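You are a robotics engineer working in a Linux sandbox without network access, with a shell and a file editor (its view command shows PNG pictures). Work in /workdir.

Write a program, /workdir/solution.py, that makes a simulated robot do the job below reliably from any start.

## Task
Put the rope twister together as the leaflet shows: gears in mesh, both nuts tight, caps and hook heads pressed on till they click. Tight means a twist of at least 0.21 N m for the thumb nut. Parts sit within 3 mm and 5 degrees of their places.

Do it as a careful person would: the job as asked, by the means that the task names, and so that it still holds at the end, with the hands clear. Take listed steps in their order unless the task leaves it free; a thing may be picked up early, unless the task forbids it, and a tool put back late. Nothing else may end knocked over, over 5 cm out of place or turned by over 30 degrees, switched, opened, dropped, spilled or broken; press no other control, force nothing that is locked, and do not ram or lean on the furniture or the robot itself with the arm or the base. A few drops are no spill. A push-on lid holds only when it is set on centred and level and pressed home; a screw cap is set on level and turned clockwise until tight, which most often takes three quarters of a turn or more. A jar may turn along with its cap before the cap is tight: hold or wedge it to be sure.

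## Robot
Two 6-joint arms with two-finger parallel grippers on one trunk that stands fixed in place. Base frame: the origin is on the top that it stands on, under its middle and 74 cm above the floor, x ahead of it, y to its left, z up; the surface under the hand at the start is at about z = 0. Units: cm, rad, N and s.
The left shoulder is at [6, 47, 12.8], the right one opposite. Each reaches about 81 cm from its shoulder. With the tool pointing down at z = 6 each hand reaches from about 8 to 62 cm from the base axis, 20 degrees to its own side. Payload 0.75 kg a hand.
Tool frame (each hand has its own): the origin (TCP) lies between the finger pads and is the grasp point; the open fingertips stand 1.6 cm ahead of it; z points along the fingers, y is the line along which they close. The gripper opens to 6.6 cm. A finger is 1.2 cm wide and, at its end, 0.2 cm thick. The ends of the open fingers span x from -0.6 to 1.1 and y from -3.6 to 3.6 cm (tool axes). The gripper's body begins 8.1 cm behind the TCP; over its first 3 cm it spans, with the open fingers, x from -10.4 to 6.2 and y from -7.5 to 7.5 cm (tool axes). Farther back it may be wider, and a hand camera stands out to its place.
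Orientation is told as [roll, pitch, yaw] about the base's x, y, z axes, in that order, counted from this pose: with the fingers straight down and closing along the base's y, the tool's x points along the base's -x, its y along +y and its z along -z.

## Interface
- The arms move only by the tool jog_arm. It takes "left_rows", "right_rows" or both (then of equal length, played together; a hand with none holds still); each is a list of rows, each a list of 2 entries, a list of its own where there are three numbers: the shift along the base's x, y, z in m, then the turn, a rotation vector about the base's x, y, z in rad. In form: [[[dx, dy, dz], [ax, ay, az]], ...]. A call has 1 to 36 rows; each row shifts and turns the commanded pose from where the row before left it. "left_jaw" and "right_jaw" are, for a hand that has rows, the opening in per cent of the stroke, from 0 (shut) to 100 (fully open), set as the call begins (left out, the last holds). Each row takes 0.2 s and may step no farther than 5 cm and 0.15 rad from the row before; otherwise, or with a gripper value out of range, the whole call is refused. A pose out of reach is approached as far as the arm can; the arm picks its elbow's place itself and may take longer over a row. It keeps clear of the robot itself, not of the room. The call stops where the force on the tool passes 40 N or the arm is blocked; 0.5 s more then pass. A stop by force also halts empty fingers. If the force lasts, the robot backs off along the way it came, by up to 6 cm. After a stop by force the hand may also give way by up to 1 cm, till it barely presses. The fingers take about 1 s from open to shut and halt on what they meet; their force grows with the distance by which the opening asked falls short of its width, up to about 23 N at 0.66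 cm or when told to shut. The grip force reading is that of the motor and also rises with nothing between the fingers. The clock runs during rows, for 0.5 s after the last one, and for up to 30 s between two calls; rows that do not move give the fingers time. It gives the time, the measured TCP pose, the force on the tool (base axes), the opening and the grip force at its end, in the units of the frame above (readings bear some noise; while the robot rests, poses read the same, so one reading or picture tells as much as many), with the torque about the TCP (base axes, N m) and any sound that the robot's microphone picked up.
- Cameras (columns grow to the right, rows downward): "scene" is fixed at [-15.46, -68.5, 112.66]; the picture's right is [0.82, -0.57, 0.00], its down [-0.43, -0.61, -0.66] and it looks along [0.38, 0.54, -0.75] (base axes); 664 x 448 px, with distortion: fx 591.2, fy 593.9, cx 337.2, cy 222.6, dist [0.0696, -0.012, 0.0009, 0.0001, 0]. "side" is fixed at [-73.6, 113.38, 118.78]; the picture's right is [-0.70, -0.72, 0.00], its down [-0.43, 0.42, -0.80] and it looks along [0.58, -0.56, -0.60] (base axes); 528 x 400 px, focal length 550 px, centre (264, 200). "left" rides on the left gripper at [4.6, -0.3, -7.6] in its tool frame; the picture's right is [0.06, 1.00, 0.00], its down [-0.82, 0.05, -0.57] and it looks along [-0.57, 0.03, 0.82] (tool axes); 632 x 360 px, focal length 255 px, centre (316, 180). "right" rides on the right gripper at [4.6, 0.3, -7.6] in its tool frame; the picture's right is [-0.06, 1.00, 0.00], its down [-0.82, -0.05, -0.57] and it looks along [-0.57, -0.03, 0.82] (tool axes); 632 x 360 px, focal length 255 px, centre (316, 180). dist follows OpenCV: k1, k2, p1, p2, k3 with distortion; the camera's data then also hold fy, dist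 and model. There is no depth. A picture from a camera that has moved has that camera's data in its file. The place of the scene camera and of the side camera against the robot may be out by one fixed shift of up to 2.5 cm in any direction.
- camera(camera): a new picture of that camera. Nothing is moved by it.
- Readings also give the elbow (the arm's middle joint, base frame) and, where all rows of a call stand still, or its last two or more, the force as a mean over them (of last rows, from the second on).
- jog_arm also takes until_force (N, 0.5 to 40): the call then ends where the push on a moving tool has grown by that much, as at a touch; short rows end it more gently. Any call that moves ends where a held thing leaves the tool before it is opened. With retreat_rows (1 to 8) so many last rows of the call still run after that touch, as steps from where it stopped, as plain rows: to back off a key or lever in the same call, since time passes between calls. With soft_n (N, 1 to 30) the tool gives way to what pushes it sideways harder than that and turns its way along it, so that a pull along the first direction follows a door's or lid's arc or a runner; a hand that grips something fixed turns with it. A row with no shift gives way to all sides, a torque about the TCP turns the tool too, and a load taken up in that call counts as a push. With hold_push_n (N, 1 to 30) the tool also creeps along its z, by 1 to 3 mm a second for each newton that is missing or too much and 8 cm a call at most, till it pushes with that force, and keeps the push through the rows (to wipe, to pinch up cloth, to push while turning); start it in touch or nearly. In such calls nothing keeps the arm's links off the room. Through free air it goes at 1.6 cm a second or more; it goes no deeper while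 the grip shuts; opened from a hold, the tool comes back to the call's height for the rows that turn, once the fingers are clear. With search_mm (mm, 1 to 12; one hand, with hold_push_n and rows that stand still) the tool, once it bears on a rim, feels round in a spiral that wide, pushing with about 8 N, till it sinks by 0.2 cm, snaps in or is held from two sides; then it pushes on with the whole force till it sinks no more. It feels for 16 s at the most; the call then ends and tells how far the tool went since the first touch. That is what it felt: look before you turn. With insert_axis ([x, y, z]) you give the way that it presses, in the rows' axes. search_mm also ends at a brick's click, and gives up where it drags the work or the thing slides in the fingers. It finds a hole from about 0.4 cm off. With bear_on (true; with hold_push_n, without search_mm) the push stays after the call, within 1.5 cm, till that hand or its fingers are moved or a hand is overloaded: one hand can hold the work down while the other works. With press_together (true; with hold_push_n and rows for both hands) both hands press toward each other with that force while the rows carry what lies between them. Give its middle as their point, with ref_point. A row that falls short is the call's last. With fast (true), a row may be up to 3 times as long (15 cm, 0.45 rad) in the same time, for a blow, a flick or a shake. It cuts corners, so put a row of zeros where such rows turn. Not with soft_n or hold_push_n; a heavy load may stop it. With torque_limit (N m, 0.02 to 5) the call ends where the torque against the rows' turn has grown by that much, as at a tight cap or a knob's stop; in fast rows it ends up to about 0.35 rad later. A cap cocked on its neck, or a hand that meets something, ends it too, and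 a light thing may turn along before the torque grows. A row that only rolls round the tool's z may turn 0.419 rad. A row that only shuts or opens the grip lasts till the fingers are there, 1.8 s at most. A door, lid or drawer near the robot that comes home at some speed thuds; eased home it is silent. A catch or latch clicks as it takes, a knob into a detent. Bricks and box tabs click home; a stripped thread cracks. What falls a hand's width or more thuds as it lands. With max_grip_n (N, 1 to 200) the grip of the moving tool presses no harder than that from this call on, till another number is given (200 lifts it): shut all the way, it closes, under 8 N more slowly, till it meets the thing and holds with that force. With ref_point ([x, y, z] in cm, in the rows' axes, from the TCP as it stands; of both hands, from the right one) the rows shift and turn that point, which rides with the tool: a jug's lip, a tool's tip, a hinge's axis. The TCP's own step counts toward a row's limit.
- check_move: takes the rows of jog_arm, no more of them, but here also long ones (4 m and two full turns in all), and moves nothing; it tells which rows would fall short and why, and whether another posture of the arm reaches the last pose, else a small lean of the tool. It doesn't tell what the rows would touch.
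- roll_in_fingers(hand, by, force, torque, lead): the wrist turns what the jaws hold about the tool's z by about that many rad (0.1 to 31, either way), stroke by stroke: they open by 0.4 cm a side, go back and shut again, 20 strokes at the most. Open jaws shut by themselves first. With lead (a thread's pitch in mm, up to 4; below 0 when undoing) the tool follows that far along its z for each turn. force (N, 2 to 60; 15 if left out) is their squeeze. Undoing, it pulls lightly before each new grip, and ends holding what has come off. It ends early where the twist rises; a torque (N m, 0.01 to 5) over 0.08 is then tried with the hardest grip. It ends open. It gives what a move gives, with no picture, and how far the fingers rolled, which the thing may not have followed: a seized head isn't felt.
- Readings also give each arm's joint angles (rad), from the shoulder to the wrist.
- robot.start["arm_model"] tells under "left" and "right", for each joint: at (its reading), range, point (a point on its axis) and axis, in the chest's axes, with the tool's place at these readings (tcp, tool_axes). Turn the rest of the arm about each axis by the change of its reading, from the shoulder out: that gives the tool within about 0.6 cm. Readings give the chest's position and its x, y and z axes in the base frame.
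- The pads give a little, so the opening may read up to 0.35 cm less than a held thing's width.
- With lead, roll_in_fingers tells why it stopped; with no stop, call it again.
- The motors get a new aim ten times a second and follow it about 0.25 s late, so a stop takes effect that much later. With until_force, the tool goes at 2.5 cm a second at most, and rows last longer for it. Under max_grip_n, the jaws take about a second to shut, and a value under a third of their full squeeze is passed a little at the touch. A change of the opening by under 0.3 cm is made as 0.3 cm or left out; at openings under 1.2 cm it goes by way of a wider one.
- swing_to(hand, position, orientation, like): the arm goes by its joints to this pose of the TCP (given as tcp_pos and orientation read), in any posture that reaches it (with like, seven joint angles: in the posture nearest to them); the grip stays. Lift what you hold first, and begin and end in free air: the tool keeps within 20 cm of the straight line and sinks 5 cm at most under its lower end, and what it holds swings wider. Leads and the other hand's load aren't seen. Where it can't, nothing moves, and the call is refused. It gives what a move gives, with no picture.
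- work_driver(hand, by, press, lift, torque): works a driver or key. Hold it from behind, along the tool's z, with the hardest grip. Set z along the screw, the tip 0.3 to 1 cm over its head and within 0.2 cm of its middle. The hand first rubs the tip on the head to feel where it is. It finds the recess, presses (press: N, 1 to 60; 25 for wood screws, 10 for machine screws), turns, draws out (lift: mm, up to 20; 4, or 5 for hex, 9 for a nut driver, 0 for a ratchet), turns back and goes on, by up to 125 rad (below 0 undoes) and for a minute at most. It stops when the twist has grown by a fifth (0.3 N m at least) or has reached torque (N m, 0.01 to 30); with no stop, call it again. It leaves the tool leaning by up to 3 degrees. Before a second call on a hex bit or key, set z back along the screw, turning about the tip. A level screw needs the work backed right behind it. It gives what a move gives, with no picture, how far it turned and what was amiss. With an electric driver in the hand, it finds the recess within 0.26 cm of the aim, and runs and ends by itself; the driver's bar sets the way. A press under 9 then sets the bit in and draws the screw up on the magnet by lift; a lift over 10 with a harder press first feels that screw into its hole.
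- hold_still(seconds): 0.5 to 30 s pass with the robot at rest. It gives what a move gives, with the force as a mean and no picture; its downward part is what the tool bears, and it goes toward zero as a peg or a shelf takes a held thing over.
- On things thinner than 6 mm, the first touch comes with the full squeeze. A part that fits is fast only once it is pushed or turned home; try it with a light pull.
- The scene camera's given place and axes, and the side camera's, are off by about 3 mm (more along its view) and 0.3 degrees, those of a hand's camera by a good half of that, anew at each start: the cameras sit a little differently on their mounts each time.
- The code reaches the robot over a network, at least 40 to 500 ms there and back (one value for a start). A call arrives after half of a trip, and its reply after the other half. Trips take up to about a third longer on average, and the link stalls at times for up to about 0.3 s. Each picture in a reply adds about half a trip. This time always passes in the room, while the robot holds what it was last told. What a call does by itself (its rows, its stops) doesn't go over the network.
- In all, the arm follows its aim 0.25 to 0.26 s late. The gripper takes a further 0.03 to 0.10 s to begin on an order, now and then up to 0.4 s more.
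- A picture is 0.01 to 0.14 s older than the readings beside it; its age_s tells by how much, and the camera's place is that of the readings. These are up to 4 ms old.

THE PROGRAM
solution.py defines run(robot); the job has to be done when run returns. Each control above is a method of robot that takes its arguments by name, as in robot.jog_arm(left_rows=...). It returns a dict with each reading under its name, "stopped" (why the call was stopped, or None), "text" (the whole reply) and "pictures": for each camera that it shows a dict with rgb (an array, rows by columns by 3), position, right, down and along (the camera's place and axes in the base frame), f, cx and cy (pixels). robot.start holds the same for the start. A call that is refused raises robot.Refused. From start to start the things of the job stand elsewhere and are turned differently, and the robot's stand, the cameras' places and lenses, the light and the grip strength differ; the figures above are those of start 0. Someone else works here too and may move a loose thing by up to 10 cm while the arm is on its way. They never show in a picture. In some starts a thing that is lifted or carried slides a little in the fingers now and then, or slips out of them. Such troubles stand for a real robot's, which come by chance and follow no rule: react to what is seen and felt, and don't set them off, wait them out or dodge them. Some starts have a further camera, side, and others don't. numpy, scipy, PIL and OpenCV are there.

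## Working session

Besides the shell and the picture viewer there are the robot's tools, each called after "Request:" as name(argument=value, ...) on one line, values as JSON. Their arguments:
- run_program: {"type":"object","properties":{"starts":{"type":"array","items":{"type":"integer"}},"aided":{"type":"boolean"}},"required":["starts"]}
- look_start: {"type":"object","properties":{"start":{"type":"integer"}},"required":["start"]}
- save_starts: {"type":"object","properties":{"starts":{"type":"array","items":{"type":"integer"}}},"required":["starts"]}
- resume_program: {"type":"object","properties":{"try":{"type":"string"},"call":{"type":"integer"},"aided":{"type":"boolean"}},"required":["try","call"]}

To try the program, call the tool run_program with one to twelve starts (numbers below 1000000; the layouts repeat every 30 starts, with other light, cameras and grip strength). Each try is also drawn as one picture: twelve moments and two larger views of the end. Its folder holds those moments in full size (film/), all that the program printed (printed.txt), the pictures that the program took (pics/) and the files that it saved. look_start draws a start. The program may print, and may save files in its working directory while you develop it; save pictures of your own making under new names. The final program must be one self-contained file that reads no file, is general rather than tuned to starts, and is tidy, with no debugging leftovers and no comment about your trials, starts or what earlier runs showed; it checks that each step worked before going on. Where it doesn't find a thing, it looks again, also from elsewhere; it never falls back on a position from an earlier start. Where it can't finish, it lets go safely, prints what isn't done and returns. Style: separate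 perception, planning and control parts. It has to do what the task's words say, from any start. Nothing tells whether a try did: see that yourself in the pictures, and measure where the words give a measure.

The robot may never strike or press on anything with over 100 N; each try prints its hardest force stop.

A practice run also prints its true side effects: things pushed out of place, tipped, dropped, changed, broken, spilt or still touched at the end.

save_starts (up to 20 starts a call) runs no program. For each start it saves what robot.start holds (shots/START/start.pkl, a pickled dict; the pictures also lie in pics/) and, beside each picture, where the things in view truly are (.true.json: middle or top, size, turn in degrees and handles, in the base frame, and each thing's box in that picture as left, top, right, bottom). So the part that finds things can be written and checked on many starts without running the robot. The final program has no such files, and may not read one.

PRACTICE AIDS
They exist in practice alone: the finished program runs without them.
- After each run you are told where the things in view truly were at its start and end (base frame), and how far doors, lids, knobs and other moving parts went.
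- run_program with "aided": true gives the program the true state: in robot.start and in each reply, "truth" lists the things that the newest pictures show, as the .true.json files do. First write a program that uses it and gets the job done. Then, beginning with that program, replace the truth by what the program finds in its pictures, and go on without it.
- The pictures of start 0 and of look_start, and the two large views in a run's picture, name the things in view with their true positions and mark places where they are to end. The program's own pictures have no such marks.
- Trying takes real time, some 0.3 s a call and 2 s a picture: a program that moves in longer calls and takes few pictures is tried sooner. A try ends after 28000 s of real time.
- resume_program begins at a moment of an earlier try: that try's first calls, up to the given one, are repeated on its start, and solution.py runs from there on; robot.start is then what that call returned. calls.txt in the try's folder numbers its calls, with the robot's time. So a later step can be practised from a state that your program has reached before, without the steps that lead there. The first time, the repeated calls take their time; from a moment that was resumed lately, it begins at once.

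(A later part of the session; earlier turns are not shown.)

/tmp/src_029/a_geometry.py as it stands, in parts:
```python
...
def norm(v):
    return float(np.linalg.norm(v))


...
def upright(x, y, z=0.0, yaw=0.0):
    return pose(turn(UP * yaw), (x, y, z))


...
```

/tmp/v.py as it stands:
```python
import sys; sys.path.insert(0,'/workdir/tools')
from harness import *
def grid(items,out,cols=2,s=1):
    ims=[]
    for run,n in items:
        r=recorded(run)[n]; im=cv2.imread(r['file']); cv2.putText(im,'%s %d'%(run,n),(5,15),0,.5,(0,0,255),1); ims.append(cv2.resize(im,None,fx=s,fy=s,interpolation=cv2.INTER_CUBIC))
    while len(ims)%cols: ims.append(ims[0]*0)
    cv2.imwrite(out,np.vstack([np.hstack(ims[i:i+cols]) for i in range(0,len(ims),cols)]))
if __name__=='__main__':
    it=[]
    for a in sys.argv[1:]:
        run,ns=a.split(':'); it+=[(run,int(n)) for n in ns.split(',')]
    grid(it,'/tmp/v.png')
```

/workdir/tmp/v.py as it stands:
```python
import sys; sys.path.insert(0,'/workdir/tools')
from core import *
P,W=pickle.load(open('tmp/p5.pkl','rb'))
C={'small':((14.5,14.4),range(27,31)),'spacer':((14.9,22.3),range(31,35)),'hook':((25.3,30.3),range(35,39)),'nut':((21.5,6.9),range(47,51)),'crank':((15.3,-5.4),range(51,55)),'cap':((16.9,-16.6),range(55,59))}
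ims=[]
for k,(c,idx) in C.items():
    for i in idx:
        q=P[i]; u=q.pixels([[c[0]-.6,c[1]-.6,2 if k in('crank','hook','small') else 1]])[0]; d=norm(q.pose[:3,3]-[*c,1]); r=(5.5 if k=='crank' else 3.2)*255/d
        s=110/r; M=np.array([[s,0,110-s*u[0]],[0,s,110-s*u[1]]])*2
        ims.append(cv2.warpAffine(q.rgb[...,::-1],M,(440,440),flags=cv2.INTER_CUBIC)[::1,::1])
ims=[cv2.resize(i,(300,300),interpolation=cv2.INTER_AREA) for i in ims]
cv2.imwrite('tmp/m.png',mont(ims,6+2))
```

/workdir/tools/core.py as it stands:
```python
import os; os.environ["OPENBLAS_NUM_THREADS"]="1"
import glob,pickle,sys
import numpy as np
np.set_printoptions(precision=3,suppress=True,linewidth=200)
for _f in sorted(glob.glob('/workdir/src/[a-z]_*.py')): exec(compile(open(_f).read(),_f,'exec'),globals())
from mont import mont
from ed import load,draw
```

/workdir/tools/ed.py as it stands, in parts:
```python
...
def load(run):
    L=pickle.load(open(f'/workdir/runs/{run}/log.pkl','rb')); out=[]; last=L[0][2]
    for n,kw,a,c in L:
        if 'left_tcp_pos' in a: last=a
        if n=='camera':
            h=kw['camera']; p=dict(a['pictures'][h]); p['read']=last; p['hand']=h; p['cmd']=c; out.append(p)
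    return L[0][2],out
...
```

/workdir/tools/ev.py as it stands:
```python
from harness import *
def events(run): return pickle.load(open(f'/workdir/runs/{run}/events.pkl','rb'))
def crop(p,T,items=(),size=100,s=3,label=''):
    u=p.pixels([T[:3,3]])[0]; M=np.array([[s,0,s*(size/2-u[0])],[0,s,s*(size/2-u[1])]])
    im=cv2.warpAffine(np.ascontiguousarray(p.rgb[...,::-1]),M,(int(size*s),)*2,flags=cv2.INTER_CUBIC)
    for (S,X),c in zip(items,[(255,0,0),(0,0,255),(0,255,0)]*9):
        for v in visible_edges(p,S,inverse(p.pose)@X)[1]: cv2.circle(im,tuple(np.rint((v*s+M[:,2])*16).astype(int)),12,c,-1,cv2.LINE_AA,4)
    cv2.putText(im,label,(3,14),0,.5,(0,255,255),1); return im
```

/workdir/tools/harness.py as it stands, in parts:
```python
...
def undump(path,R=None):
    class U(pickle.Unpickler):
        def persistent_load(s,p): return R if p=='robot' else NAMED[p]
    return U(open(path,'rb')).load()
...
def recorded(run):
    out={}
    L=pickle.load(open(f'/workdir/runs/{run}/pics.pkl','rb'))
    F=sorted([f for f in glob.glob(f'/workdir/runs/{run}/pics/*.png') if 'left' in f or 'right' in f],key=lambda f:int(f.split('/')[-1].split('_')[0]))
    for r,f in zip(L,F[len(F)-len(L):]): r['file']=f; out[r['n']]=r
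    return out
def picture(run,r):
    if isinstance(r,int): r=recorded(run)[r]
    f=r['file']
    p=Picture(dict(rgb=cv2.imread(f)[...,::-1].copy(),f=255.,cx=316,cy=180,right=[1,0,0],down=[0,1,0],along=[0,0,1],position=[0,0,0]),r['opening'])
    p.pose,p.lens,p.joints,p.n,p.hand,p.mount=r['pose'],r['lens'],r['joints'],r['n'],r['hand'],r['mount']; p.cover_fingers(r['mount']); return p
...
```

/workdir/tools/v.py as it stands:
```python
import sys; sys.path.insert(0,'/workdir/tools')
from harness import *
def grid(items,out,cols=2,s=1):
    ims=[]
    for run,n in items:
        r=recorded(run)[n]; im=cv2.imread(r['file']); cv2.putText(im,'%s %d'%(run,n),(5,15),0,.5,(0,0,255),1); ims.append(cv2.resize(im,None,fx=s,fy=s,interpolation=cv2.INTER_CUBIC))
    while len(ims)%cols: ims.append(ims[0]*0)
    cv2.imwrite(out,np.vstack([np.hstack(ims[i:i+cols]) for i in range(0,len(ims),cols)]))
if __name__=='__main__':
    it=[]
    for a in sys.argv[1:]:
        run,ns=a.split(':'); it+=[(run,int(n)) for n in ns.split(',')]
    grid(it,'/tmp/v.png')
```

```bash
cd /workdir; for r in 030_start20:578 030_start23:588 030_start27:618; do run=${r%:*}; n=${r#*:}; echo == $r; awk -v n=$n '/^# /{c=$2} c>=n-8 && c<=n+28 && !/^# /' runs/$run/log.txt | grep -v "sight\|miss" | cut -c1-150; done; grep -h "LOWER.*False" runs/0{29,30}_*/log.txt | cut -d' ' -f2,3 | sort | uniq -c
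```

```text
== 030_start20:578
  pinched (-0.1 1.5 -0.1|-0 1 -0)
  load 19 [0.3  0.02 1.96] bias (-0.2 0.1 0.2|-4 -15 -0)
  follow True 1.50 (-0.4 -0.1 1.1|-2 14 -0) [46.97 8.20 4.26] yaw -0 tilt 0.9 TRUE [47.7, 8.2, 5.2] yaw -168.0 tilt 1
  follow True 1.30 (0.2 -0.0 -0.7|1 3 0) [33.83 14.78 6.58] yaw 150 tilt 2.7 TRUE [34.5, 14.7, 7.4] yaw -18.0 tilt 2
  follow True 1.01 (1.6 -0.2 -4.6|4 -22 2) [33.69 14.93 7.19] yaw 150 tilt 1.1 TRUE [34.5, 14.9, 7.5] yaw -18.0 tilt 1
  follow True 1.03 (0.7 -0.1 -2.0|2 -12 -1) [33.81 14.74 6.98] yaw 150 tilt 1.0 TRUE [34.7, 14.6, 7.1] yaw -18.0 tilt 0
  lined (0, 0) (-0.1 -0.3 2.8|-11 -14 -4)
LOWER axle cap True h 0.25 (-0.9 -0.1 6.5|-14 -19 -5)
PRESS True [-3.2, 5.1, 24.4]
INSPECT axle cap h -0.05 tilt 0.3 0.80 TRUE [34.5, 14.7, 6.1] yaw -17.0 tilt 0
== checkpoint 587 filled 11 axle cap real 1109 cpu 47
PICK axle cap right [41.70 -9.19 0.00] yaw 0 tilt 0.0 lean 0.00 cost 1.6 spot [22.00 0.00 0.00] yaw 26 tilt 0.0
  again True 0.93 [41.69 -9.30 -0.03] yaw 0 tilt 0.0 (-0.1 -1.0 -0.3|-1 0 -0) TRUE [42.3, -9.3, 0.8] yaw 51.0 tilt 0
  again True 0.90 [41.73 -9.26 -0.04] yaw 0 tilt 0.1 (0.4 0.3 -0.1|-1 0 -0) TRUE [42.3, -9.3, 0.8] yaw 51.0 tilt 0
   descended (-0.3 0.3 -0.1|-3 0 -2) 0.88
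  down axle cap 0.92
  pinched (-0.2 0.0 0.1|-0 -0 -0)
  load 32 [ 0.31 -0.    1.92] bias (0.1 -0.1 -0.3|6 -0 0)
  follow True 0.93 (-0.1 0.0 0.3|4 6 0) [41.73 -9.08 4.24] yaw 0 tilt 0.1 TRUE [42.3, -9.1, 5.0] yaw 51.0 tilt 1
SETDOWN [22.00 0.00 0.00] yaw 26 tilt 0.0
  follow True 1.01 (0.0 -0.0 -0.1|-5 -4 -0) [22.23 0.18 4.48] yaw 26 tilt 1.1 TRUE [22.9, 0.1, 5.3] yaw 77.0 tilt 1
PICK axle cap left [22.09 -0.15 0.00] yaw 26 tilt 0.0 lean 0.00 cost 0.0 
== 030_start23:588
  pinched (-0.3 0.2 0.1|-0 -0 -0)
  load 20 [0.22 0.01 1.95] bias (0.2 0.0 -0.6|4 -23 -0)
  follow True 1.49 (-0.5 0.0 1.3|-2 22 -0) [17.34 15.21 4.04] yaw 0 tilt 1.5 TRUE [17.6, 15.5, 5.1] yaw 94.0 tilt 0
  follow True 1.03 (0.7 -0.1 -1.1|-0 13 1) [34.22 14.39 7.37] yaw 75 tilt 1.3 TRUE [34.4, 14.7, 8.2] yaw 169.0 tilt 2
  follow True 1.15 (1.7 -0.1 -2.2|1 40 0) [33.98 14.42 7.00] yaw 75 tilt 2.6 TRUE [34.3, 14.8, 7.6] yaw 169.0 tilt 2
  follow True 0.98 (-1.5 0.0 1.7|0 -41 1) [34.48 14.35 6.54] yaw 75 tilt 2.4 TRUE [34.6, 14.7, 7.4] yaw 169.0 tilt 4
  follow True 1.06 (1.9 0.0 -2.4|-2 44 0) [34.04 14.36 6.79] yaw 75 tilt 2.5 TRUE [34.4, 14.7, 7.4] yaw 169.0 tilt 2
  follow True 0.81 (0.8 -0.1 -0.6|0 28 -3) [34.26 14.48 6.84] yaw 75 tilt 1.5 TRUE [34.7, 14.8, 7.4] yaw 169.0 tilt 4
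  lined (0, 0) (0.1 0.9 1.5|2 26 2)
LOWER axle cap False h 0.47 (3.0 -0.9 8.7|-8 10 -0)
  follow True 1.12 (-1.5 0.1 1.0|-0 32 3) [34.45 14.26 7.63] yaw 75 tilt 1.8 TRUE [34.7, 14.6, 8.4] yaw 166.0 tilt 14
  follow True 1.02 (0.4 0.1 -0.0|-2 47 2) [34.11 14.39 6.68] yaw 75 tilt 2.7 TRUE [34.3, 14.7, 7.5] yaw 167.0 tilt 12
  follow True 0.92 (0.1 -0.0 0.0|0 19 -0) [34.31 14.37 6.70] yaw 75 tilt 1.2 TRUE [34.5, 14.7, 7.5] yaw 167.0 tilt 9
  lined (0, 0) (0.7 -0.2 -0.0|3 20 -3)
LOWER axle cap True h -0.18 (1.1 0.0 2.2|-1 15 -1)
PRESS False [-4.3, 4.0, 27.8]
INSPECT axle cap h -0.03 tilt 0.5 0.88 TRUE [34.5, 14.7, 6.2] yaw 166.0 tilt 0
== 030_start27:618
   descended (-1.0 1.5 0.2|-2 -1 1) 0.84
  down axle cap 0.72
  pinched (-0.3 -0.3 -0.1|0 -0 0)
  load 30 [0.12 0.   1.89] bias (-0.0 0.0 0.2|-3 4 0)
  follow True 1.12 (-0.2 0.1 0.4|1 2 -3) [17.38 -1.50 4.28] yaw 0 tilt 0.3 TRUE [16.8, -1.9, 5.2] yaw 168.0 tilt 0
  follow True 0.77 (0.5 -0.0 -1.0|2 -2 1) [34.64 15.52 6.52] yaw -105 tilt 2.5 TRUE [34.4, 14.7, 7.2] yaw 63.0 tilt 2
  follow True 0.88 (0.0 -0.0 -0.1|-7 -4 2) [34.78 15.57 6.68] yaw -105 tilt 0.3 TRUE [34.5, 14.7, 7.4] yaw 63.0 tilt 0
  lined (0, 0) (-0.0 -0.3 -0.2|-4 4 3)
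LOWER axle cap True h -0.20 (-0.2 -0.2 2.0|-5 4 3)
PRESS True [0.5, -1.4, 16.6]
INSPECT axle cap h -0.06 tilt 0.5 0.96 TRUE [34.5, 14.8, 6.1] yaw 63.0 tilt 0
== checkpoint 626 filled 11 axle cap real 1145 cpu 48
PICK axle cap right [46.02 -5.12 0.00] yaw 0 tilt 0.0 lean 0.20 cost 1.8 spot [23.00 1.00 0.00] yaw 25 tilt 0.0
  again True 0.97 [46.03 -5.18 -0.05] yaw 0 tilt 0.0 (0.1 -0.6 -0.5|0 -0 -0) TRUE [45.3, -6.3, 0.8] yaw 177.0 tilt 0
  again True 0.87 [46.05 -5.21 0.02] yaw 0 tilt 0.1 (0.2 -0.3 0.7|0 -1 -0) TRUE [45.3, -6.3, 0.8] yaw 177.0 tilt 0
   descended (0.7 -0.4 0.2|3 3 -2) 0.88
  down axle cap 0.89
  pinched (0.6 -0.6 -0.1|1 -0 0)
  load 27 [0.34 0.   1.94] bias (-0.1 0.0 0.1|-2 -14 2)
  follow True 1.11 (-0.0 -0.0 0.1|-1 10 2) [46.09 -5.16 4.17] yaw -0 tilt 0.6 TRUE [45.3, -6.2, 4.9] yaw 177.0 tilt 0
SETDOWN [23.00 1.00 0.00] yaw 25 tilt 0.0
  follow True 1.14 (-0.0 0.0 0.1|-2 1 3) [23.27 1.13 4.61] yaw 25 tilt 0.6 TRUE [22.7, 0.5, 5.4] yaw -158.0 tilt 1
PICK axle cap left [23.14 1.05 0.00] yaw 26 tilt 0.0 lean 0.00 cost 0.0 
      1 axle cap
```

```bash
cd /workdir; python3 tools/v.py 030_start20:574,578 030_start23:588,592 ; grep -h "INSPECT hook" runs/0{29,30}_*/log.txt | awk '{print $5,$(NF-4)}' | sort | uniq -c | awk '{print $3, $2, $1}' | sort | awk '{a[$1]=a[$1]" "$2"x"$3} END{for(k in a) print k, a[k]}'
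```

```text
6.6]  -0.00x1 -0.01x1 -0.02x1 -0.06x1 -0.07x1 -0.10x1 -0.12x1 0.00x3 0.01x4 0.02x1 0.05x1 0.07x2 0.08x3 0.09x1 0.12x2 0.13x3 0.14x4
7.1]  0.55x1 0.56x2 0.58x2 0.64x1 0.69x1 0.73x1 0.99x1
6.7]  0.07x1 0.10x1 0.11x1 0.14x2 0.23x1 0.24x3
7.2]  0.44x1 0.47x1 0.49x2 0.51x1 0.52x1 0.53x1 0.54x1 0.56x1 0.57x1 0.58x4 0.59x1 0.60x2 0.61x3 0.62x1 0.63x2 0.65x1 0.68x2 0.72x1 0.74x1 0.76x1 0.79x1 0.81x1 0.83x1 0.85x1
6.8]  0.10x1 0.15x1 0.16x2 0.17x1
7.3]  0.55x1 0.66x1 0.73x1Traceback (most recent call last):
  File "/workdir/tools/v.py", line 13, in <module>
    grid(it,'/tmp/v.png')
    ~~~~^^^^^^^^^^^^^^^^^
  File "/workdir/tools/v.py", line 6, in grid
    r=recorded(run)[n]; im=cv2.imread(r['file']); cv2.putText(im,'%s %d'%(run,n),(5,15),0,.5,(0,0,255),1); ims.append(cv2.resize(im,None,fx=s,fy=s,interpolation=cv2.INTER_CUBIC))
      ~~~~~~~~~~~~~^^^
KeyError: 574
```

```bash
cd /workdir; awk -v n=588 '/^# /{c=$2} c>=n+16 && c<=n+50' runs/030_start23/log.txt | grep -v "sight\|miss" | cut -c1-190 | head -48; python3 tools/v.py 030_start23:584,588,590,592
```

```text
# 604 t1115 jog_ l 4 [-0.03  0.02 -1.3 ]  -> [34.94, 14.82, 7.21] F [3.5, -2.5, 3.8] op 1.71  
LOWER axle cap True h -0.18 (1.1 0.0 2.2|-1 15 -1)
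# 605 t1116 jog_ l 2 [-0.01  0.01 -0.5 ]  -> [34.95, 14.82, 7.03] F [1.5, -1.4, 9.2] op 1.71  
# 606 t1117 jog_ l 2 [-0.01  0.01 -0.5 ]  -> [34.96, 14.77, 6.94] F [-2.1, 1.2, 21.0] op 1.71  
# 607 t1118 jog_ l 2 [-0.01  0.01 -0.5 ]  -> [34.96, 14.77, 6.93] F [-4.3, 4.0, 27.8] op 1.71  
PRESS False [-4.3, 4.0, 27.8]
# 608 t1120 jog_ l 3 [ 0.05 -0.01  1.33]  -> [34.95, 14.77, 6.95] F [-0.4, 0.3, 10.9] op 1.67  
# 609 t1122 jog_ l 1 [0. 0. 0.] {'left_jaw': 38.18} -> [34.94, 14.75, 6.98] F [-1.8, 0.6, -0.3] op 2.48  
# 610 t1124 jog_ l 6 [ 0.26 -0.28  7.3 ]  -> [34.84, 14.83, 12.22] F [-0.2, 1.5, -4.6] op 2.48  
# 611 t1126 jog_ l 9 [-0.1  -0.01 -1.84] {'left_jaw': 100.0} -> [34.69, 14.67, 11.88] F [-6.2, 7.1, -2.6] op 6.6  
INSPECT axle cap h -0.03 tilt 0.5 0.88 TRUE [34.5, 14.7, 6.2] yaw 166.0 tilt 0
# 613 t1128 jog_ l 3 [0.   0.01 1.67] {'left_jaw': 22.73} -> [34.64, 14.66, 12.85] F [-4.3, 4.9, -3.5] op 1.49  
# 614 t1131 jog_ l 10 [-0.1   0.13 -3.15]  -> [34.92, 14.67, 10.9] F [2.1, -1.0, 4.1] op 1.49  
# 615 t1134 jog_ l 12 [0.   0.02 0.07]  -> [34.94, 14.6, 10.99] F [1.2, -1.6, 4.1] op 1.49  
# 616 t1136 jog_ l 7 [-0.05  0.04 -2.3 ]  -> [34.78, 14.77, 8.7] F [1.4, -1.4, 3.0] op 1.49  
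# 617 t1138 jog_ l 1 [0. 0. 0.] {'left_jaw': 0.0} -> [34.77, 14.84, 8.55] F [2.9, -2.1, 3.1] op 0.0  
# 618 t1139 jog_ l 2 [-0.01  0.01 -0.5 ]  -> [34.8, 14.82, 8.41] F [1.8, -1.0, 14.3] op 0.0  heard: snap
PRESS True [1.8, -1.0, 14.3]
# 619 t1140 jog_ l 3 [ 0.04 -0.05  0.53]  -> [34.8, 14.82, 8.42] F [2.0, -1.5, 6.7] op 0.0  
# 620 t1141 jog_ l 1 [0. 0. 0.] {'left_jaw': 22.73} -> [35.03, 15.01, 8.43] F [2.9, -0.6, 8.5] op 1.43  
# 621 t1143 jog_ l 5 [0.28 0.21 6.01]  -> [34.97, 15.06, 12.57] F [-0.1, 0.6, -6.2] op 1.49  
INSPECT axle cap h -0.17 tilt 0.6 0.93 TRUE [34.5, 14.7, 6.1] yaw 166.0 tilt 0
== checkpoint 622 filled 11 axle cap real 1291 cpu 48
PICK axle cap right [42.69 -9.56 0.00] yaw 0 tilt 0.0 lean 0.00 cost 1.6 spot [22.00 0.00 0.00] yaw 26 tilt 0.0
# 623 t1147 jog_ l 10 [-7.03 25.68  8.39]  -> [28.43, 40.31, 22.89] F [6.0, -3.1, 3.2] op 1.49  
# 624 t1150 jog_ r 11 [ 12.16  26.84 -15.08] {'right_jaw': 51.52} -> [42.85, -8.54, 7.88] F [-6.8, -7.5, -0.6] op 3.53  
  again True 0.93 [42.68 -9.67 -0.02] yaw 0 tilt 0.0 (-0.0 -1.1 -0.2|-0 0 -0) TRUE [43.2, -9.2, 0.8] yaw 10.0 tilt 0
# 626 t1153 jog_ r 10 [-0.1  -0.15 -5.52]  -> [43.04, -8.49, 2.76] F [2.0, 1.7, 3.1] op 3.53  
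  again True 0.96 [42.71 -9.64 0.01] yaw 0 tilt 0.1 (0.2 0.3 0.4|-1 0 -0) TRUE [43.2, -9.2, 0.8] yaw 10.0 tilt 0
# 628 t1156 jog_ r 13 [ 0.34 -0.17  1.28]  -> [43.43, -8.61, 3.99] F [2.3, 1.7, 2.8] op 3.53  
# 629 t1158 jog_ r 4 [-0.05 -0.03 -2.03]  -> [43.3, -8.66, 2.03] F [1.1, 1.5, 3.4] op 3.53  
   descended (-0.4 0.1 0.8|2 1 1) 0.89
  down axle cap 0.94
# 631 t1160 jog_ r 1 [0. 0. 0.] {'right_jaw': 0.0} -> [43.26, -8.72, 1.83] F [-3.3, -3.3, 4.1] op 1.71  
  pinched (-0.2 -0.1 -0.0|1 -0 0)
  load 31 [ 0.23 -0.    1.88] bias (-0.0 0.0 -0.0|-2 -3 -0)
# 633 t1162 jog_ r 5 [0.31 0.28 6.89]  -> [43.31, -8.65, 6.06] F [-0.6, -0.9, -5.4] op 1.71  
  follow True 1.06 (-0.1 0.0 0.4|1 5 -0) [42.71 -9.53 4.25] yaw 0 tilt 0.4 TRUE [43.2, -9.1, 5.1] yaw 10.0 tilt 0
SETDOWN [22.00 0.00 0.00] yaw 26 tilt 0.0
# 635 t1165 jog_ r 10 [-21.12   9.34  -1.4 ]  -> [22.53, 0.94, 6.36] F [2.6, 7.6, 0.5] op 1.71  
  follow True 1.06 (-0.1 -0.0 0.2|1 3 0) [22.20 0.19 4.40] yaw 26 tilt 0.3 TRUE [22.6, 0.3, 5.1] yaw 36.0 tilt 1
# 637 t1168 jog_ r 10 [-0.14 -0.33 -4.15]  -> [22.44, 0.62, 3.39] F [-0.5, 0.5, 3.2] op 1.71  
# 638 t1170 jog_ r 5 [-0.02 -0.03 -1.66]  -> [22.43, 0.62, 1.9] F [1.8, 2.0, 9.5] op 1.71  Traceback (most recent call last):
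  File "/workdir/tools/v.py", line 13, in <module>
    grid(it,'/tmp/v.png')
    ~~~~^^^^^^^^^^^^^^^^^
  File "/workdir/tools/v.py", line 6, in grid
    r=recorded(run)[n]; im=cv2.imread(r['file']); cv2.putText(im,'%s %d'%(run,n),(5,15),0,.5,(0,0,255),1); ims.append(cv2.resize(im,None,fx=s,fy=s,interpolation=cv2.INTER_CUBIC))
      ~~~~~~~~~~~~~^^^
KeyError: 584
```

```bash
cd /workdir; for d in runs/030_*; do grep -B12 "INSPECT hook.* 6.8\]" $d/log.txt | grep -B3 -A1 "^PRESS" | cut -c1-140 | sed 's/jog_ l//'; done | head -40; echo; for d in runs/030_start1[568]; do grep -B12 "INSPECT hook.* 6.6\]" $d/log.txt | grep -B3 "^PRESS" | cut -c1-140| sed 's/jog_ l//'; done | head -24
```

```text
# 804 t1369  1 [0. 0. 0.] {'left_jaw': 0.0} -> [30.96, 13.04, 9.05] F [0.4, -0.7, 8.1] op 0.17  
# 805 t1370  2 [-0.01  0.01 -0.5 ]  -> [30.98, 13.04, 8.99] F [1.5, -2.2, 14.1] op 0.17  
# 806 t1371  2 [-0.01  0.01 -0.5 ]  -> [30.96, 13.05, 8.71] F [0.1, 1.2, 11.7] op 0.17  heard: snap
PRESS True [0.1, 1.2, 11.7]
# 807 t1372  3 [ 0.   -0.    0.55]  -> [30.95, 13.07, 8.68] F [0.0, 1.6, 5.6] op 0.17  
# 675 t1207  1 [0. 0. 0.] {'left_jaw': 0.0} -> [34.77, 19.9, 8.79] F [2.2, -2.0, 8.5] op 0.18  
# 676 t1208  2 [-0.01  0.01 -0.49]  -> [34.78, 19.89, 8.68] F [3.0, -1.0, 13.7] op 0.18  
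# 677 t1209  2 [-0.01  0.01 -0.49]  -> [34.74, 19.89, 8.42] F [-0.3, 0.9, 12.0] op 0.18  heard: snap
PRESS True [-0.3, 0.9, 12.0]
# 678 t1210  3 [ 0.06 -0.06  0.63]  -> [34.74, 19.89, 8.4] F [1.7, -0.4, 8.3] op 0.18  
# 695 t1284  1 [0. 0. 0.] {'left_jaw': 0.0} -> [39.28, 12.37, 8.88] F [0.9, -0.4, 6.0] op 0.19  
# 696 t1285  2 [-0.01  0.01 -0.5 ]  -> [39.29, 12.3, 8.75] F [4.7, -6.1, 14.7] op 0.19  
# 697 t1286  2 [-0.01  0.01 -0.5 ]  -> [39.28, 12.31, 8.48] F [2.5, -2.8, 10.5] op 0.19  heard: snap
PRESS True [2.5, -2.8, 10.5]
# 698 t1287  3 [ 0.06 -0.06  0.71]  -> [39.27, 12.33, 8.46] F [-0.7, -0.6, 5.9] op 0.19  
# 748 t1215  1 [0. 0. 0.] {'left_jaw': 0.0} -> [34.36, 19.74, 9.18] F [0.7, -1.5, 7.1] op 0.21  
# 749 t1216  2 [-0.    0.01 -0.5 ]  -> [34.42, 19.72, 9.13] F [1.1, -0.1, 13.2] op 0.21  
# 750 t1217  2 [-0.    0.01 -0.5 ]  -> [34.44, 19.69, 8.79] F [-0.2, 0.8, 12.4] op 0.21  heard: snap
PRESS True [-0.2, 0.8, 12.4]
# 751 t1218  3 [ 0.   -0.    0.59]  -> [34.43, 19.71, 8.76] F [-1.1, 0.2, 6.3] op 0.21  
# 761 t1487  1 [0. 0. 0.] {'left_jaw': 0.0} -> [30.3, 12.7, 8.74] F [0.4, 0.9, 7.2] op 0.18  
# 762 t1488  2 [-0.01  0.01 -0.5 ]  -> [30.31, 12.69, 8.69] F [2.3, -2.7, 15.1] op 0.18  
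# 763 t1489  2 [-0.01  0.01 -0.5 ]  -> [30.3, 12.7, 8.41] F [-0.3, -0.8, 12.8] op 0.18  heard: snap
PRESS True [-0.3, -0.8, 12.8]
# 764 t1491  3 [-0.01  0.02  0.59]  -> [30.29, 12.71, 8.38] F [0.7, -0.1, 7.8] op 0.18  

# 701 t1237  2 [-0.01  0.01 -0.5 ]  -> [39.12, 11.92, 9.01] F [3.8, -4.4, 15.6] op 0.2  
# 702 t1238  2 [-0.01  0.01 -0.5 ]  -> [39.14, 11.89, 8.78] F [1.0, -1.8, 10.7] op 0.2  
# 703 t1239  2 [-0.01  0.01 -0.5 ]  -> [39.13, 11.9, 8.54] F [2.5, -2.5, 18.1] op 0.2  heard: snap
PRESS True [2.5, -2.5, 18.1]
--
# 756 t1320  2 [-0.01  0.01 -0.5 ]  -> [34.49, 19.76, 9.06] F [0.2, -2.0, 12.7] op 0.2  
# 757 t1321  2 [-0.01  0.01 -0.5 ]  -> [34.51, 19.76, 8.79] F [-1.3, 0.1, 12.0] op 0.2  
# 758 t1322  2 [-0.02  0.01 -0.5 ]  -> [34.56, 19.69, 8.53] F [-0.7, 1.1, 18.8] op 0.2  heard: snap
PRESS True [-0.7, 1.1, 18.8]
# 646 t1093  2 [-0.01  0.01 -0.5 ]  -> [39.24, 16.38, 8.74] F [2.2, -2.6, 15.2] op 0.18  
# 647 t1094  2 [-0.01  0.01 -0.5 ]  -> [39.23, 16.37, 8.47] F [1.6, -1.6, 11.1] op 0.18  
# 648 t1095  2 [-0.02  0.01 -0.5 ]  -> [39.24, 16.38, 8.26] F [-0.7, 2.7, 14.2] op 0.18  heard: snap
PRESS True [-0.7, 2.7, 14.2]
--
# 678 t1145  2 [-0.02  0.   -0.5 ]  -> [34.85, 24.39, 8.92] F [-2.5, 0.9, 10.5] op 0.18  
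# 679 t1146  2 [-0.02  0.   -0.5 ]  -> [34.89, 24.31, 8.79] F [-1.8, 0.7, 16.5] op 0.18  
# 680 t1147  2 [-0.02  0.   -0.5 ]  -> [34.9, 24.3, 8.32] F [-1.0, 0.9, 17.7] op 0.18  heard: snap
PRESS True [-1.0, 0.9, 17.7]
--
# 734 t1232  2 [-0.02  0.01 -0.5 ]  -> [30.09, 16.12, 8.8] F [2.6, -2.5, 13.3] op 0.18  
# 735 t1232  2 [-0.02  0.01 -0.5 ]  -> [30.09, 16.12, 8.54] F [0.5, 0.3, 12.8] op 0.18  
# 736 t1234  2 [-0.02  0.01 -0.5 ]  -> [30.11, 16.1, 8.3] F [-0.5, 0.4, 19.1] op 0.18  heard: snap
PRESS True [-0.5, 0.4, 19.1]
# 715 t1231  2 [-0.01  0.01 -0.5 ]  -> [39.79, 12.71, 9.42] F [1.9, -0.7, 12.3] op 0.17  
```

```bash
cd /workdir; awk '/^# /{c=$2} c>=88 && c<=104' runs/030_start13/log.txt | grep -v "sight" | cut -c1-170; echo; for r in 029_start14 030_start15 030_start16 033_start45 033_start46 033_start43 033_start44; do echo == $r; grep -B3 "!! TROUBLE a part is not" runs/$r/log.txt | grep -v "sight" | cut -c1-150 | head -9; done
```

```text
# 88 t159 jog_ l 5 [-0.03  0.04 -2.81]  -> [19.77, 27.93, 3.25] F [1.4, -0.7, 4.3] op 4.01  
   descended (-0.9 1.3 0.5|2 -2 2) 0.44
  down centre gear 0.87
# 90 t161 jog_ l 1 [0. 0. 0.] {'left_jaw': 0.0} -> [19.73, 27.97, 3.16] F [1.2, -3.4, 11.6] op 2.28  
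  pinched (0.2 -0.2 -0.5|-2 2 -0)
  load 253 [ 0.11 -0.01  3.2 ] bias (-0.0 -0.0 0.1|2 -0 0)
# 92 t163 jog_ l 5 [ 0.25 -0.48  5.1 ]  -> [19.67, 27.85, 7.29] F [-0.8, 0.1, -5.7] op 2.28  
  follow True 0.95 (-0.3 0.2 0.4|-7 -4 -4) [20.15 27.53 4.18] yaw 6 tilt 0.4 TRUE [19.5, 27.5, 5.9] yaw 6.0 tilt 0
# 94 t166 jog_ l 11 [ 14.87 -12.54   5.21]  -> [34.41, 15.26, 12.91] F [-6.4, 6.9, -3.4] op 2.28  
# 95 t169 jog_ l 10 [-0.11  0.15 -3.23]  -> [34.72, 15.16, 10.05] F [2.3, -2.1, 3.3] op 2.28  
   miss (-0.2 -0.6 -7.9|16 -9 -7) 0.78
  follow True 1.08 (-0.3 0.4 15.4|-14 -10 -55) [35.30 14.92 5.38] yaw 63 tilt 2.1 TRUE [34.5, 14.7, 7.0] yaw 63.0 tilt 2
# 97 t174 jog_ l 13 [0.05 0.06 1.32]  -> [34.77, 15.3, 11.67] F [-2.3, 3.5, -1.8] op 0.0 stopped in row 12 (left hand): the held thing left the tool; the commanded pose i
!! TROUBLE the left arm was stopped near its goal
# 98 t175 jog_ l 3 [0. 0. 0.]  -> [34.78, 15.3, 11.69] F [-2.9, 2.4, -1.1] op 0.0  
# 99 t176 jog_ l 1 [0. 0. 0.] {'left_jaw': 12.88} -> [34.78, 15.29, 11.7] F [-1.2, 0.4, 0.0] op 0.82  
# 100 t178 jog_ l 6 [ 0.01 -0.01  6.16]  -> [35.0, 15.12, 16.66] F [-0.4, -0.1, -4.8] op 0.82  
# 101 t181 jog_ l 9 [ 0.08 -0.29 -8.1 ] {'left_jaw': 100.0} -> [35.0, 15.05, 10.44] F [1.2, -2.0, 2.9] op 6.56  
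# 103 t185 jog_ l 15 [-0.01  0.42  0.02] {'left_jaw': 100.0} -> [34.96, 15.45, 9.98] F [3.4, -2.9, 2.8] op 6.56  

== 029_start14
== 030_start15
== 030_start16
== 033_start45
# 83 t152 jog_ l 5 [ 1.11  2.61 -9.58] {'left_jaw': 60.61} -> [34.74, 27.56, 10.02] F [0.3, -0.5, 1.0] op 3.99  
  again False 0.21 [34.15 27.58 0.00] yaw 15 tilt 0.0 (0.0 0.0 0.0|0 0 0) TRUE [39.2, 28.1, 1.7] yaw -4.0 tilt 0
!! TROUBLE a part is not where it should be
--
   miss (0.4 -1.0 -0.6|-1 7 1) 0.82
  follow False 0.44 (0.0 0.0 0.0|0 0 0) [38.89 11.61 4.35] yaw -166 tilt 0.4 TRUE [39.0, 12.1, 6.4] yaw -139.0 tilt 1
!! TROUBLE a part is not where it should be
== 033_start46
== 033_start43
   miss (1.8 1.2 -3.9|5 -1 -2) 0.75
  again False 0.00 [22.05 6.81 -0.13] yaw 43 tilt 0.1 (0.0 0.0 0.0|0 0 0) TRUE [14.6, 13.0, 2.0] yaw 35.0 tilt 0
!! TROUBLE a part is not where it should be
== 033_start44
# 136 t245 jog_ r 10 [-0.08 -0.23 -4.98]  -> [27.97, -14.71, 5.3] F [0.8, 0.4, 3.6] op 2.82  
   miss (-0.7 -2.5 -9.9|-24 5 -2) 0.69
  again False 0.04 [27.87 -13.99 -0.08] yaw 5 tilt 0.2 (0.0 0.0 0.0|0 0 0) TRUE [32.0, -9.7, 2.0] yaw 71.0 tilt 0
!! TROUBLE a part is not where it should be
```

```bash
cd /workdir; for f in $(grep -l "left the tool" runs/*/log.txt); do echo == $f; grep -B4 "left the tool" $f | grep -v "sight\|miss" | cut -c1-135 ; done; echo; for d in runs/0{22,24,26,29,30,33}_*; do n=$(grep -c "again False" $d/log.txt); [ $n -gt 0 ] && echo -n "$(basename $d):$n "; done
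```

```text
== runs/029_start14/log.txt
  pinched (-1.5 -2.0 -0.2|-1 1 -31)
  load 107 [ 0.34 -5.24  1.84] bias (0.0 0.0 0.0|-0 0 0)
# 339 t684 jog_ l 5 [ 0.69 -0.14  5.71]  -> [42.35, 50.29, 5.79] F [0.2, 0.9, -5.2] op 3.07  
  follow True 0.41 (-0.5 8.9 20.6|-107 -215 27) [42.25 46.75 2.09] yaw 100 tilt 13.6 TRUE [42.8, 46.4, 0.5] yaw -79.0 tilt 0
# 341 t686 jog_ l 11 [ -7.25 -26.23   6.07]  -> [42.46, 50.37, 6.29] F [-0.1, 0.9, 0.3] op 0.0 stopped in row 1 (left hand): the held t
== runs/030_start13/log.txt
# 95 t169 jog_ l 10 [-0.11  0.15 -3.23]  -> [34.72, 15.16, 10.05] F [2.3, -2.1, 3.3] op 2.28  
  follow True 1.08 (-0.3 0.4 15.4|-14 -10 -55) [35.30 14.92 5.38] yaw 63 tilt 2.1 TRUE [34.5, 14.7, 7.0] yaw 63.0 tilt 2
# 97 t174 jog_ l 13 [0.05 0.06 1.32]  -> [34.77, 15.3, 11.67] F [-2.3, 3.5, -1.8] op 0.0 stopped in row 12 (left hand): the held thing 
== runs/030_start15/log.txt
  down horseshoe plate 0.97
# 297 t471 jog_ l 1 [0. 0. 0.] {'left_jaw': 0.0} -> [39.74, 44.81, 1.77] F [0.8, 0.9, 4.1] op 2.85  
  pinched (-0.6 -1.2 -0.1|-1 -0 -22)
  load 116 [ 0.27 -5.21  1.85] bias (0.0 0.0 0.0|0 0 0)
# 299 t474 jog_ l 5 [ 0.68 -0.09  5.57]  -> [39.92, 44.73, 6.08] F [1.2, -0.5, 0.7] op 0.0 stopped in row 5 (left hand): the held thing
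== runs/031_start13/log.txt
# 96 t166 jog_ l 11 [-0.05  0.16 -1.87]  -> [34.79, 15.12, 11.31] F [1.3, -1.8, 3.3] op 2.28  
  follow True 1.07 (0.0 -0.1 0.1|0 1 1) [35.23 14.83 6.81] yaw 60 tilt 1.1 TRUE [34.4, 14.7, 8.5] yaw 60.0 tilt 1
# 98 t170 jog_ l 12 [ 0.03  0.13 -0.1 ]  -> [34.83, 15.4, 11.71] F [-2.4, 2.2, -1.0] op 0.0 stopped in row 11 (left hand): the held thi
== runs/032_start13/log.txt
  pinched (-0.4 1.0 -0.0|-0 1 -2)
  load 110 [ 0.31 -5.21  1.81] bias (0.0 0.0 -0.0|-0 1 0)
# 368 t658 jog_ l 5 [ 0.54 -0.18  5.77]  -> [41.84, 38.23, 5.98] F [-1.2, -0.2, -4.9] op 2.86  
  follow True 1.05 (-0.0 -0.1 -0.0|3 -1 -0) [42.42 33.11 4.26] yaw 92 tilt 0.4 TRUE [41.7, 33.8, 4.9] yaw -88.0 tilt 0
# 370 t661 jog_ l 8 [ -7.21 -17.83   4.53]  -> [39.5, 28.74, 11.55] F [-1.4, 0.3, -1.0] op 0.0 stopped in row 5 (left hand): the held t
== runs/033_start46/log.txt
  down centre gear 0.83
# 89 t145 jog_ l 1 [0. 0. 0.] {'left_jaw': 0.0} -> [15.07, 28.46, 3.05] F [2.0, -1.9, 8.7] op 2.28  
  pinched (-0.2 0.0 -0.4|-1 -0 1)
  load 227 [ 0.09 -0.03  3.2 ] bias (-0.0 -0.0 0.0|0 -1 0)
# 91 t147 jog_ l 5 [ 0.15 -0.44  5.02]  -> [14.98, 28.62, 7.13] F [-0.8, -0.5, 1.3] op 0.0 stopped in row 5 (left hand): the held thing

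022_start1:2 022_start3:1 026_start10:1 026_start4:1 030_start18:1 030_start24:1 033_start36:1 033_start39:1 033_start43:1 033_start44:1 033_start45:1 
```

```bash
cd /workdir; cat > tools/scenes.py <<'E'
import sys; sys.path.insert(0,'/workdir/tools')
from ev import *
TN={'spacer':'plate spacer'}
def scenes(pattern='033_*'):
    out=[]
    for f in sorted(glob.glob('/workdir/runs/%s/scenes.pkl'%pattern)):
        run=f.split('/')[-2]
        for s in pickle.load(open(f,'rb')): s['run']=run; out.append(s)
    return out
def opened(s):
    rec=recorded(s['run']); a=undump('/workdir/runs/%s/ck/%d.pkl'%(s['run'],s['ck']))
    return a,[picture(s['run'],rec[n]) for n in s['ns']]
def true_of(s,bench):
    c=[t for t in s['truth'] if t['name']==TN.get(s['kind'],s['kind'])]
    c=[t for t in c if not any(norm(np.array(t['centre'][:2])-o.xy)<1.3 and o.kind.name==s['kind'] for o in bench.fitted+bench.loose)]
    return min(c,key=lambda t:norm(np.array(t['centre'][:2])-s['point'][:2])) if c else None
if __name__=='__main__':
    ims=[]
    for i,s in enumerate(scenes()):
        a,pics=opened(s); t=true_of(s,a.bench); print(i,s['run'],s['ck'],s['tag'],s['kind'],len(pics),t and (t['centre'],t.get('tilt'),t.get('yaw')))
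        if t:
            for k in (0,-1): ims.append(crop(pics[k],upright(*t['centre']),size=120 if 'gear' in s['kind'] or 'horse' in s['kind'] else 70,s=1.5 if 'gear' in s['kind'] or 'horse' in s['kind'] else 180/70,label='%d %s'%(i,t.get('tilt')))[:180,:180])
    ims=[cv2.resize(m,(180,180)) for m in ims]
    while len(ims)%8: ims.append(ims[0]*0)
    cv2.imwrite('/tmp/v.png',np.vstack([np.hstack(ims[i:i+8]) for i in range(0,len(ims),8)]))
E
python3 tools/scenes.py
```

```text
0 033_start36 107 base centre gear 5 ([32.5, 16.7, 5.8], 52, 148.0)
1 033_start36 222 table spacer 5 ([26.8, 29.9, 0.7], 180, 150.0)
2 033_start37 261 base small gear 5 ([34.2, 18.0, 5.0], 0, -36.0)
3 033_start38 269 base crank gear 5 ([34.6, 11.7, 7.7], 35, -76.0)
4 033_start38 294 table thumb nut 5 ([16.2, 10.0, 0.9], 180, 106.0)
5 033_start38 366 table hook head 5 ([28.4, 30.5, 1.0], 90, -143.0)
6 033_start39 344 base spacer 5 ([37.9, 16.4, 3.3], 31, -24.0)
7 033_start39 371 table hook head 5 ([49.1, -7.5, 1.0], 90, -25.0)
8 033_start39 445 table hook head 5 ([35.4, 36.9, 1.0], 90, -115.0)
9 033_start40 313 base horseshoe plate 5 ([29.9, 18.4, 6.2], 9, -93.0)
10 033_start40 371 table hook head 5 ([32.3, -18.2, 1.0], 90, 60.0)
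11 033_start40 412 table axle cap 4 ([43.8, -0.9, 0.9], 90, -141.0)
12 033_start41 360 base horseshoe plate 5 ([36.4, 14.1, 5.4], 21, -91.0)
13 033_start41 453 table hook head 5 ([17.8, 12.5, 1.0], 90, 19.0)
14 033_start42 370 base thumb nut 5 ([36.4, 16.7, 4.4], 57, 150.0)
15 033_start42 463 table hook head 3 ([12.0, 24.1, 1.0], 90, -144.0)
16 033_start43 554 base thumb nut 5 ([32.1, 18.1, 5.0], 0, -103.0)
17 033_start43 573 table hook head 2 ([9.5, 32.5, 1.0], 90, -84.0)
18 033_start43 597 table hook head 4 ([26.7, 31.6, 1.0], 90, 89.0)
19 033_start43 652 table axle cap 3 ([15.7, -3.1, 0.8], 180, -84.0)
20 033_start44 710 base axle cap 5 ([36.0, 21.8, 3.9], 90, 65.0)
21 033_start44 767 table hook head 5 ([43.4, -3.5, 1.0], 90, 94.0)
22 033_start46 835 base hook head 5 ([34.4, 16.4, 4.0], 92, -112.0)
23 033_start47 226 base small gear 5 ([31.2, 10.0, 4.3], 23, 5.0)
24 033_start47 283 table axle cap 4 ([10.7, -20.5, 0.8], 180, 74.0)
25 033_start47 303 table spacer 2 ([17.9, 39.4, 0.7], 180, 169.0)
26 033_start47 325 table spacer 3 ([21.3, 27.4, 0.7], 180, -33.0)
```

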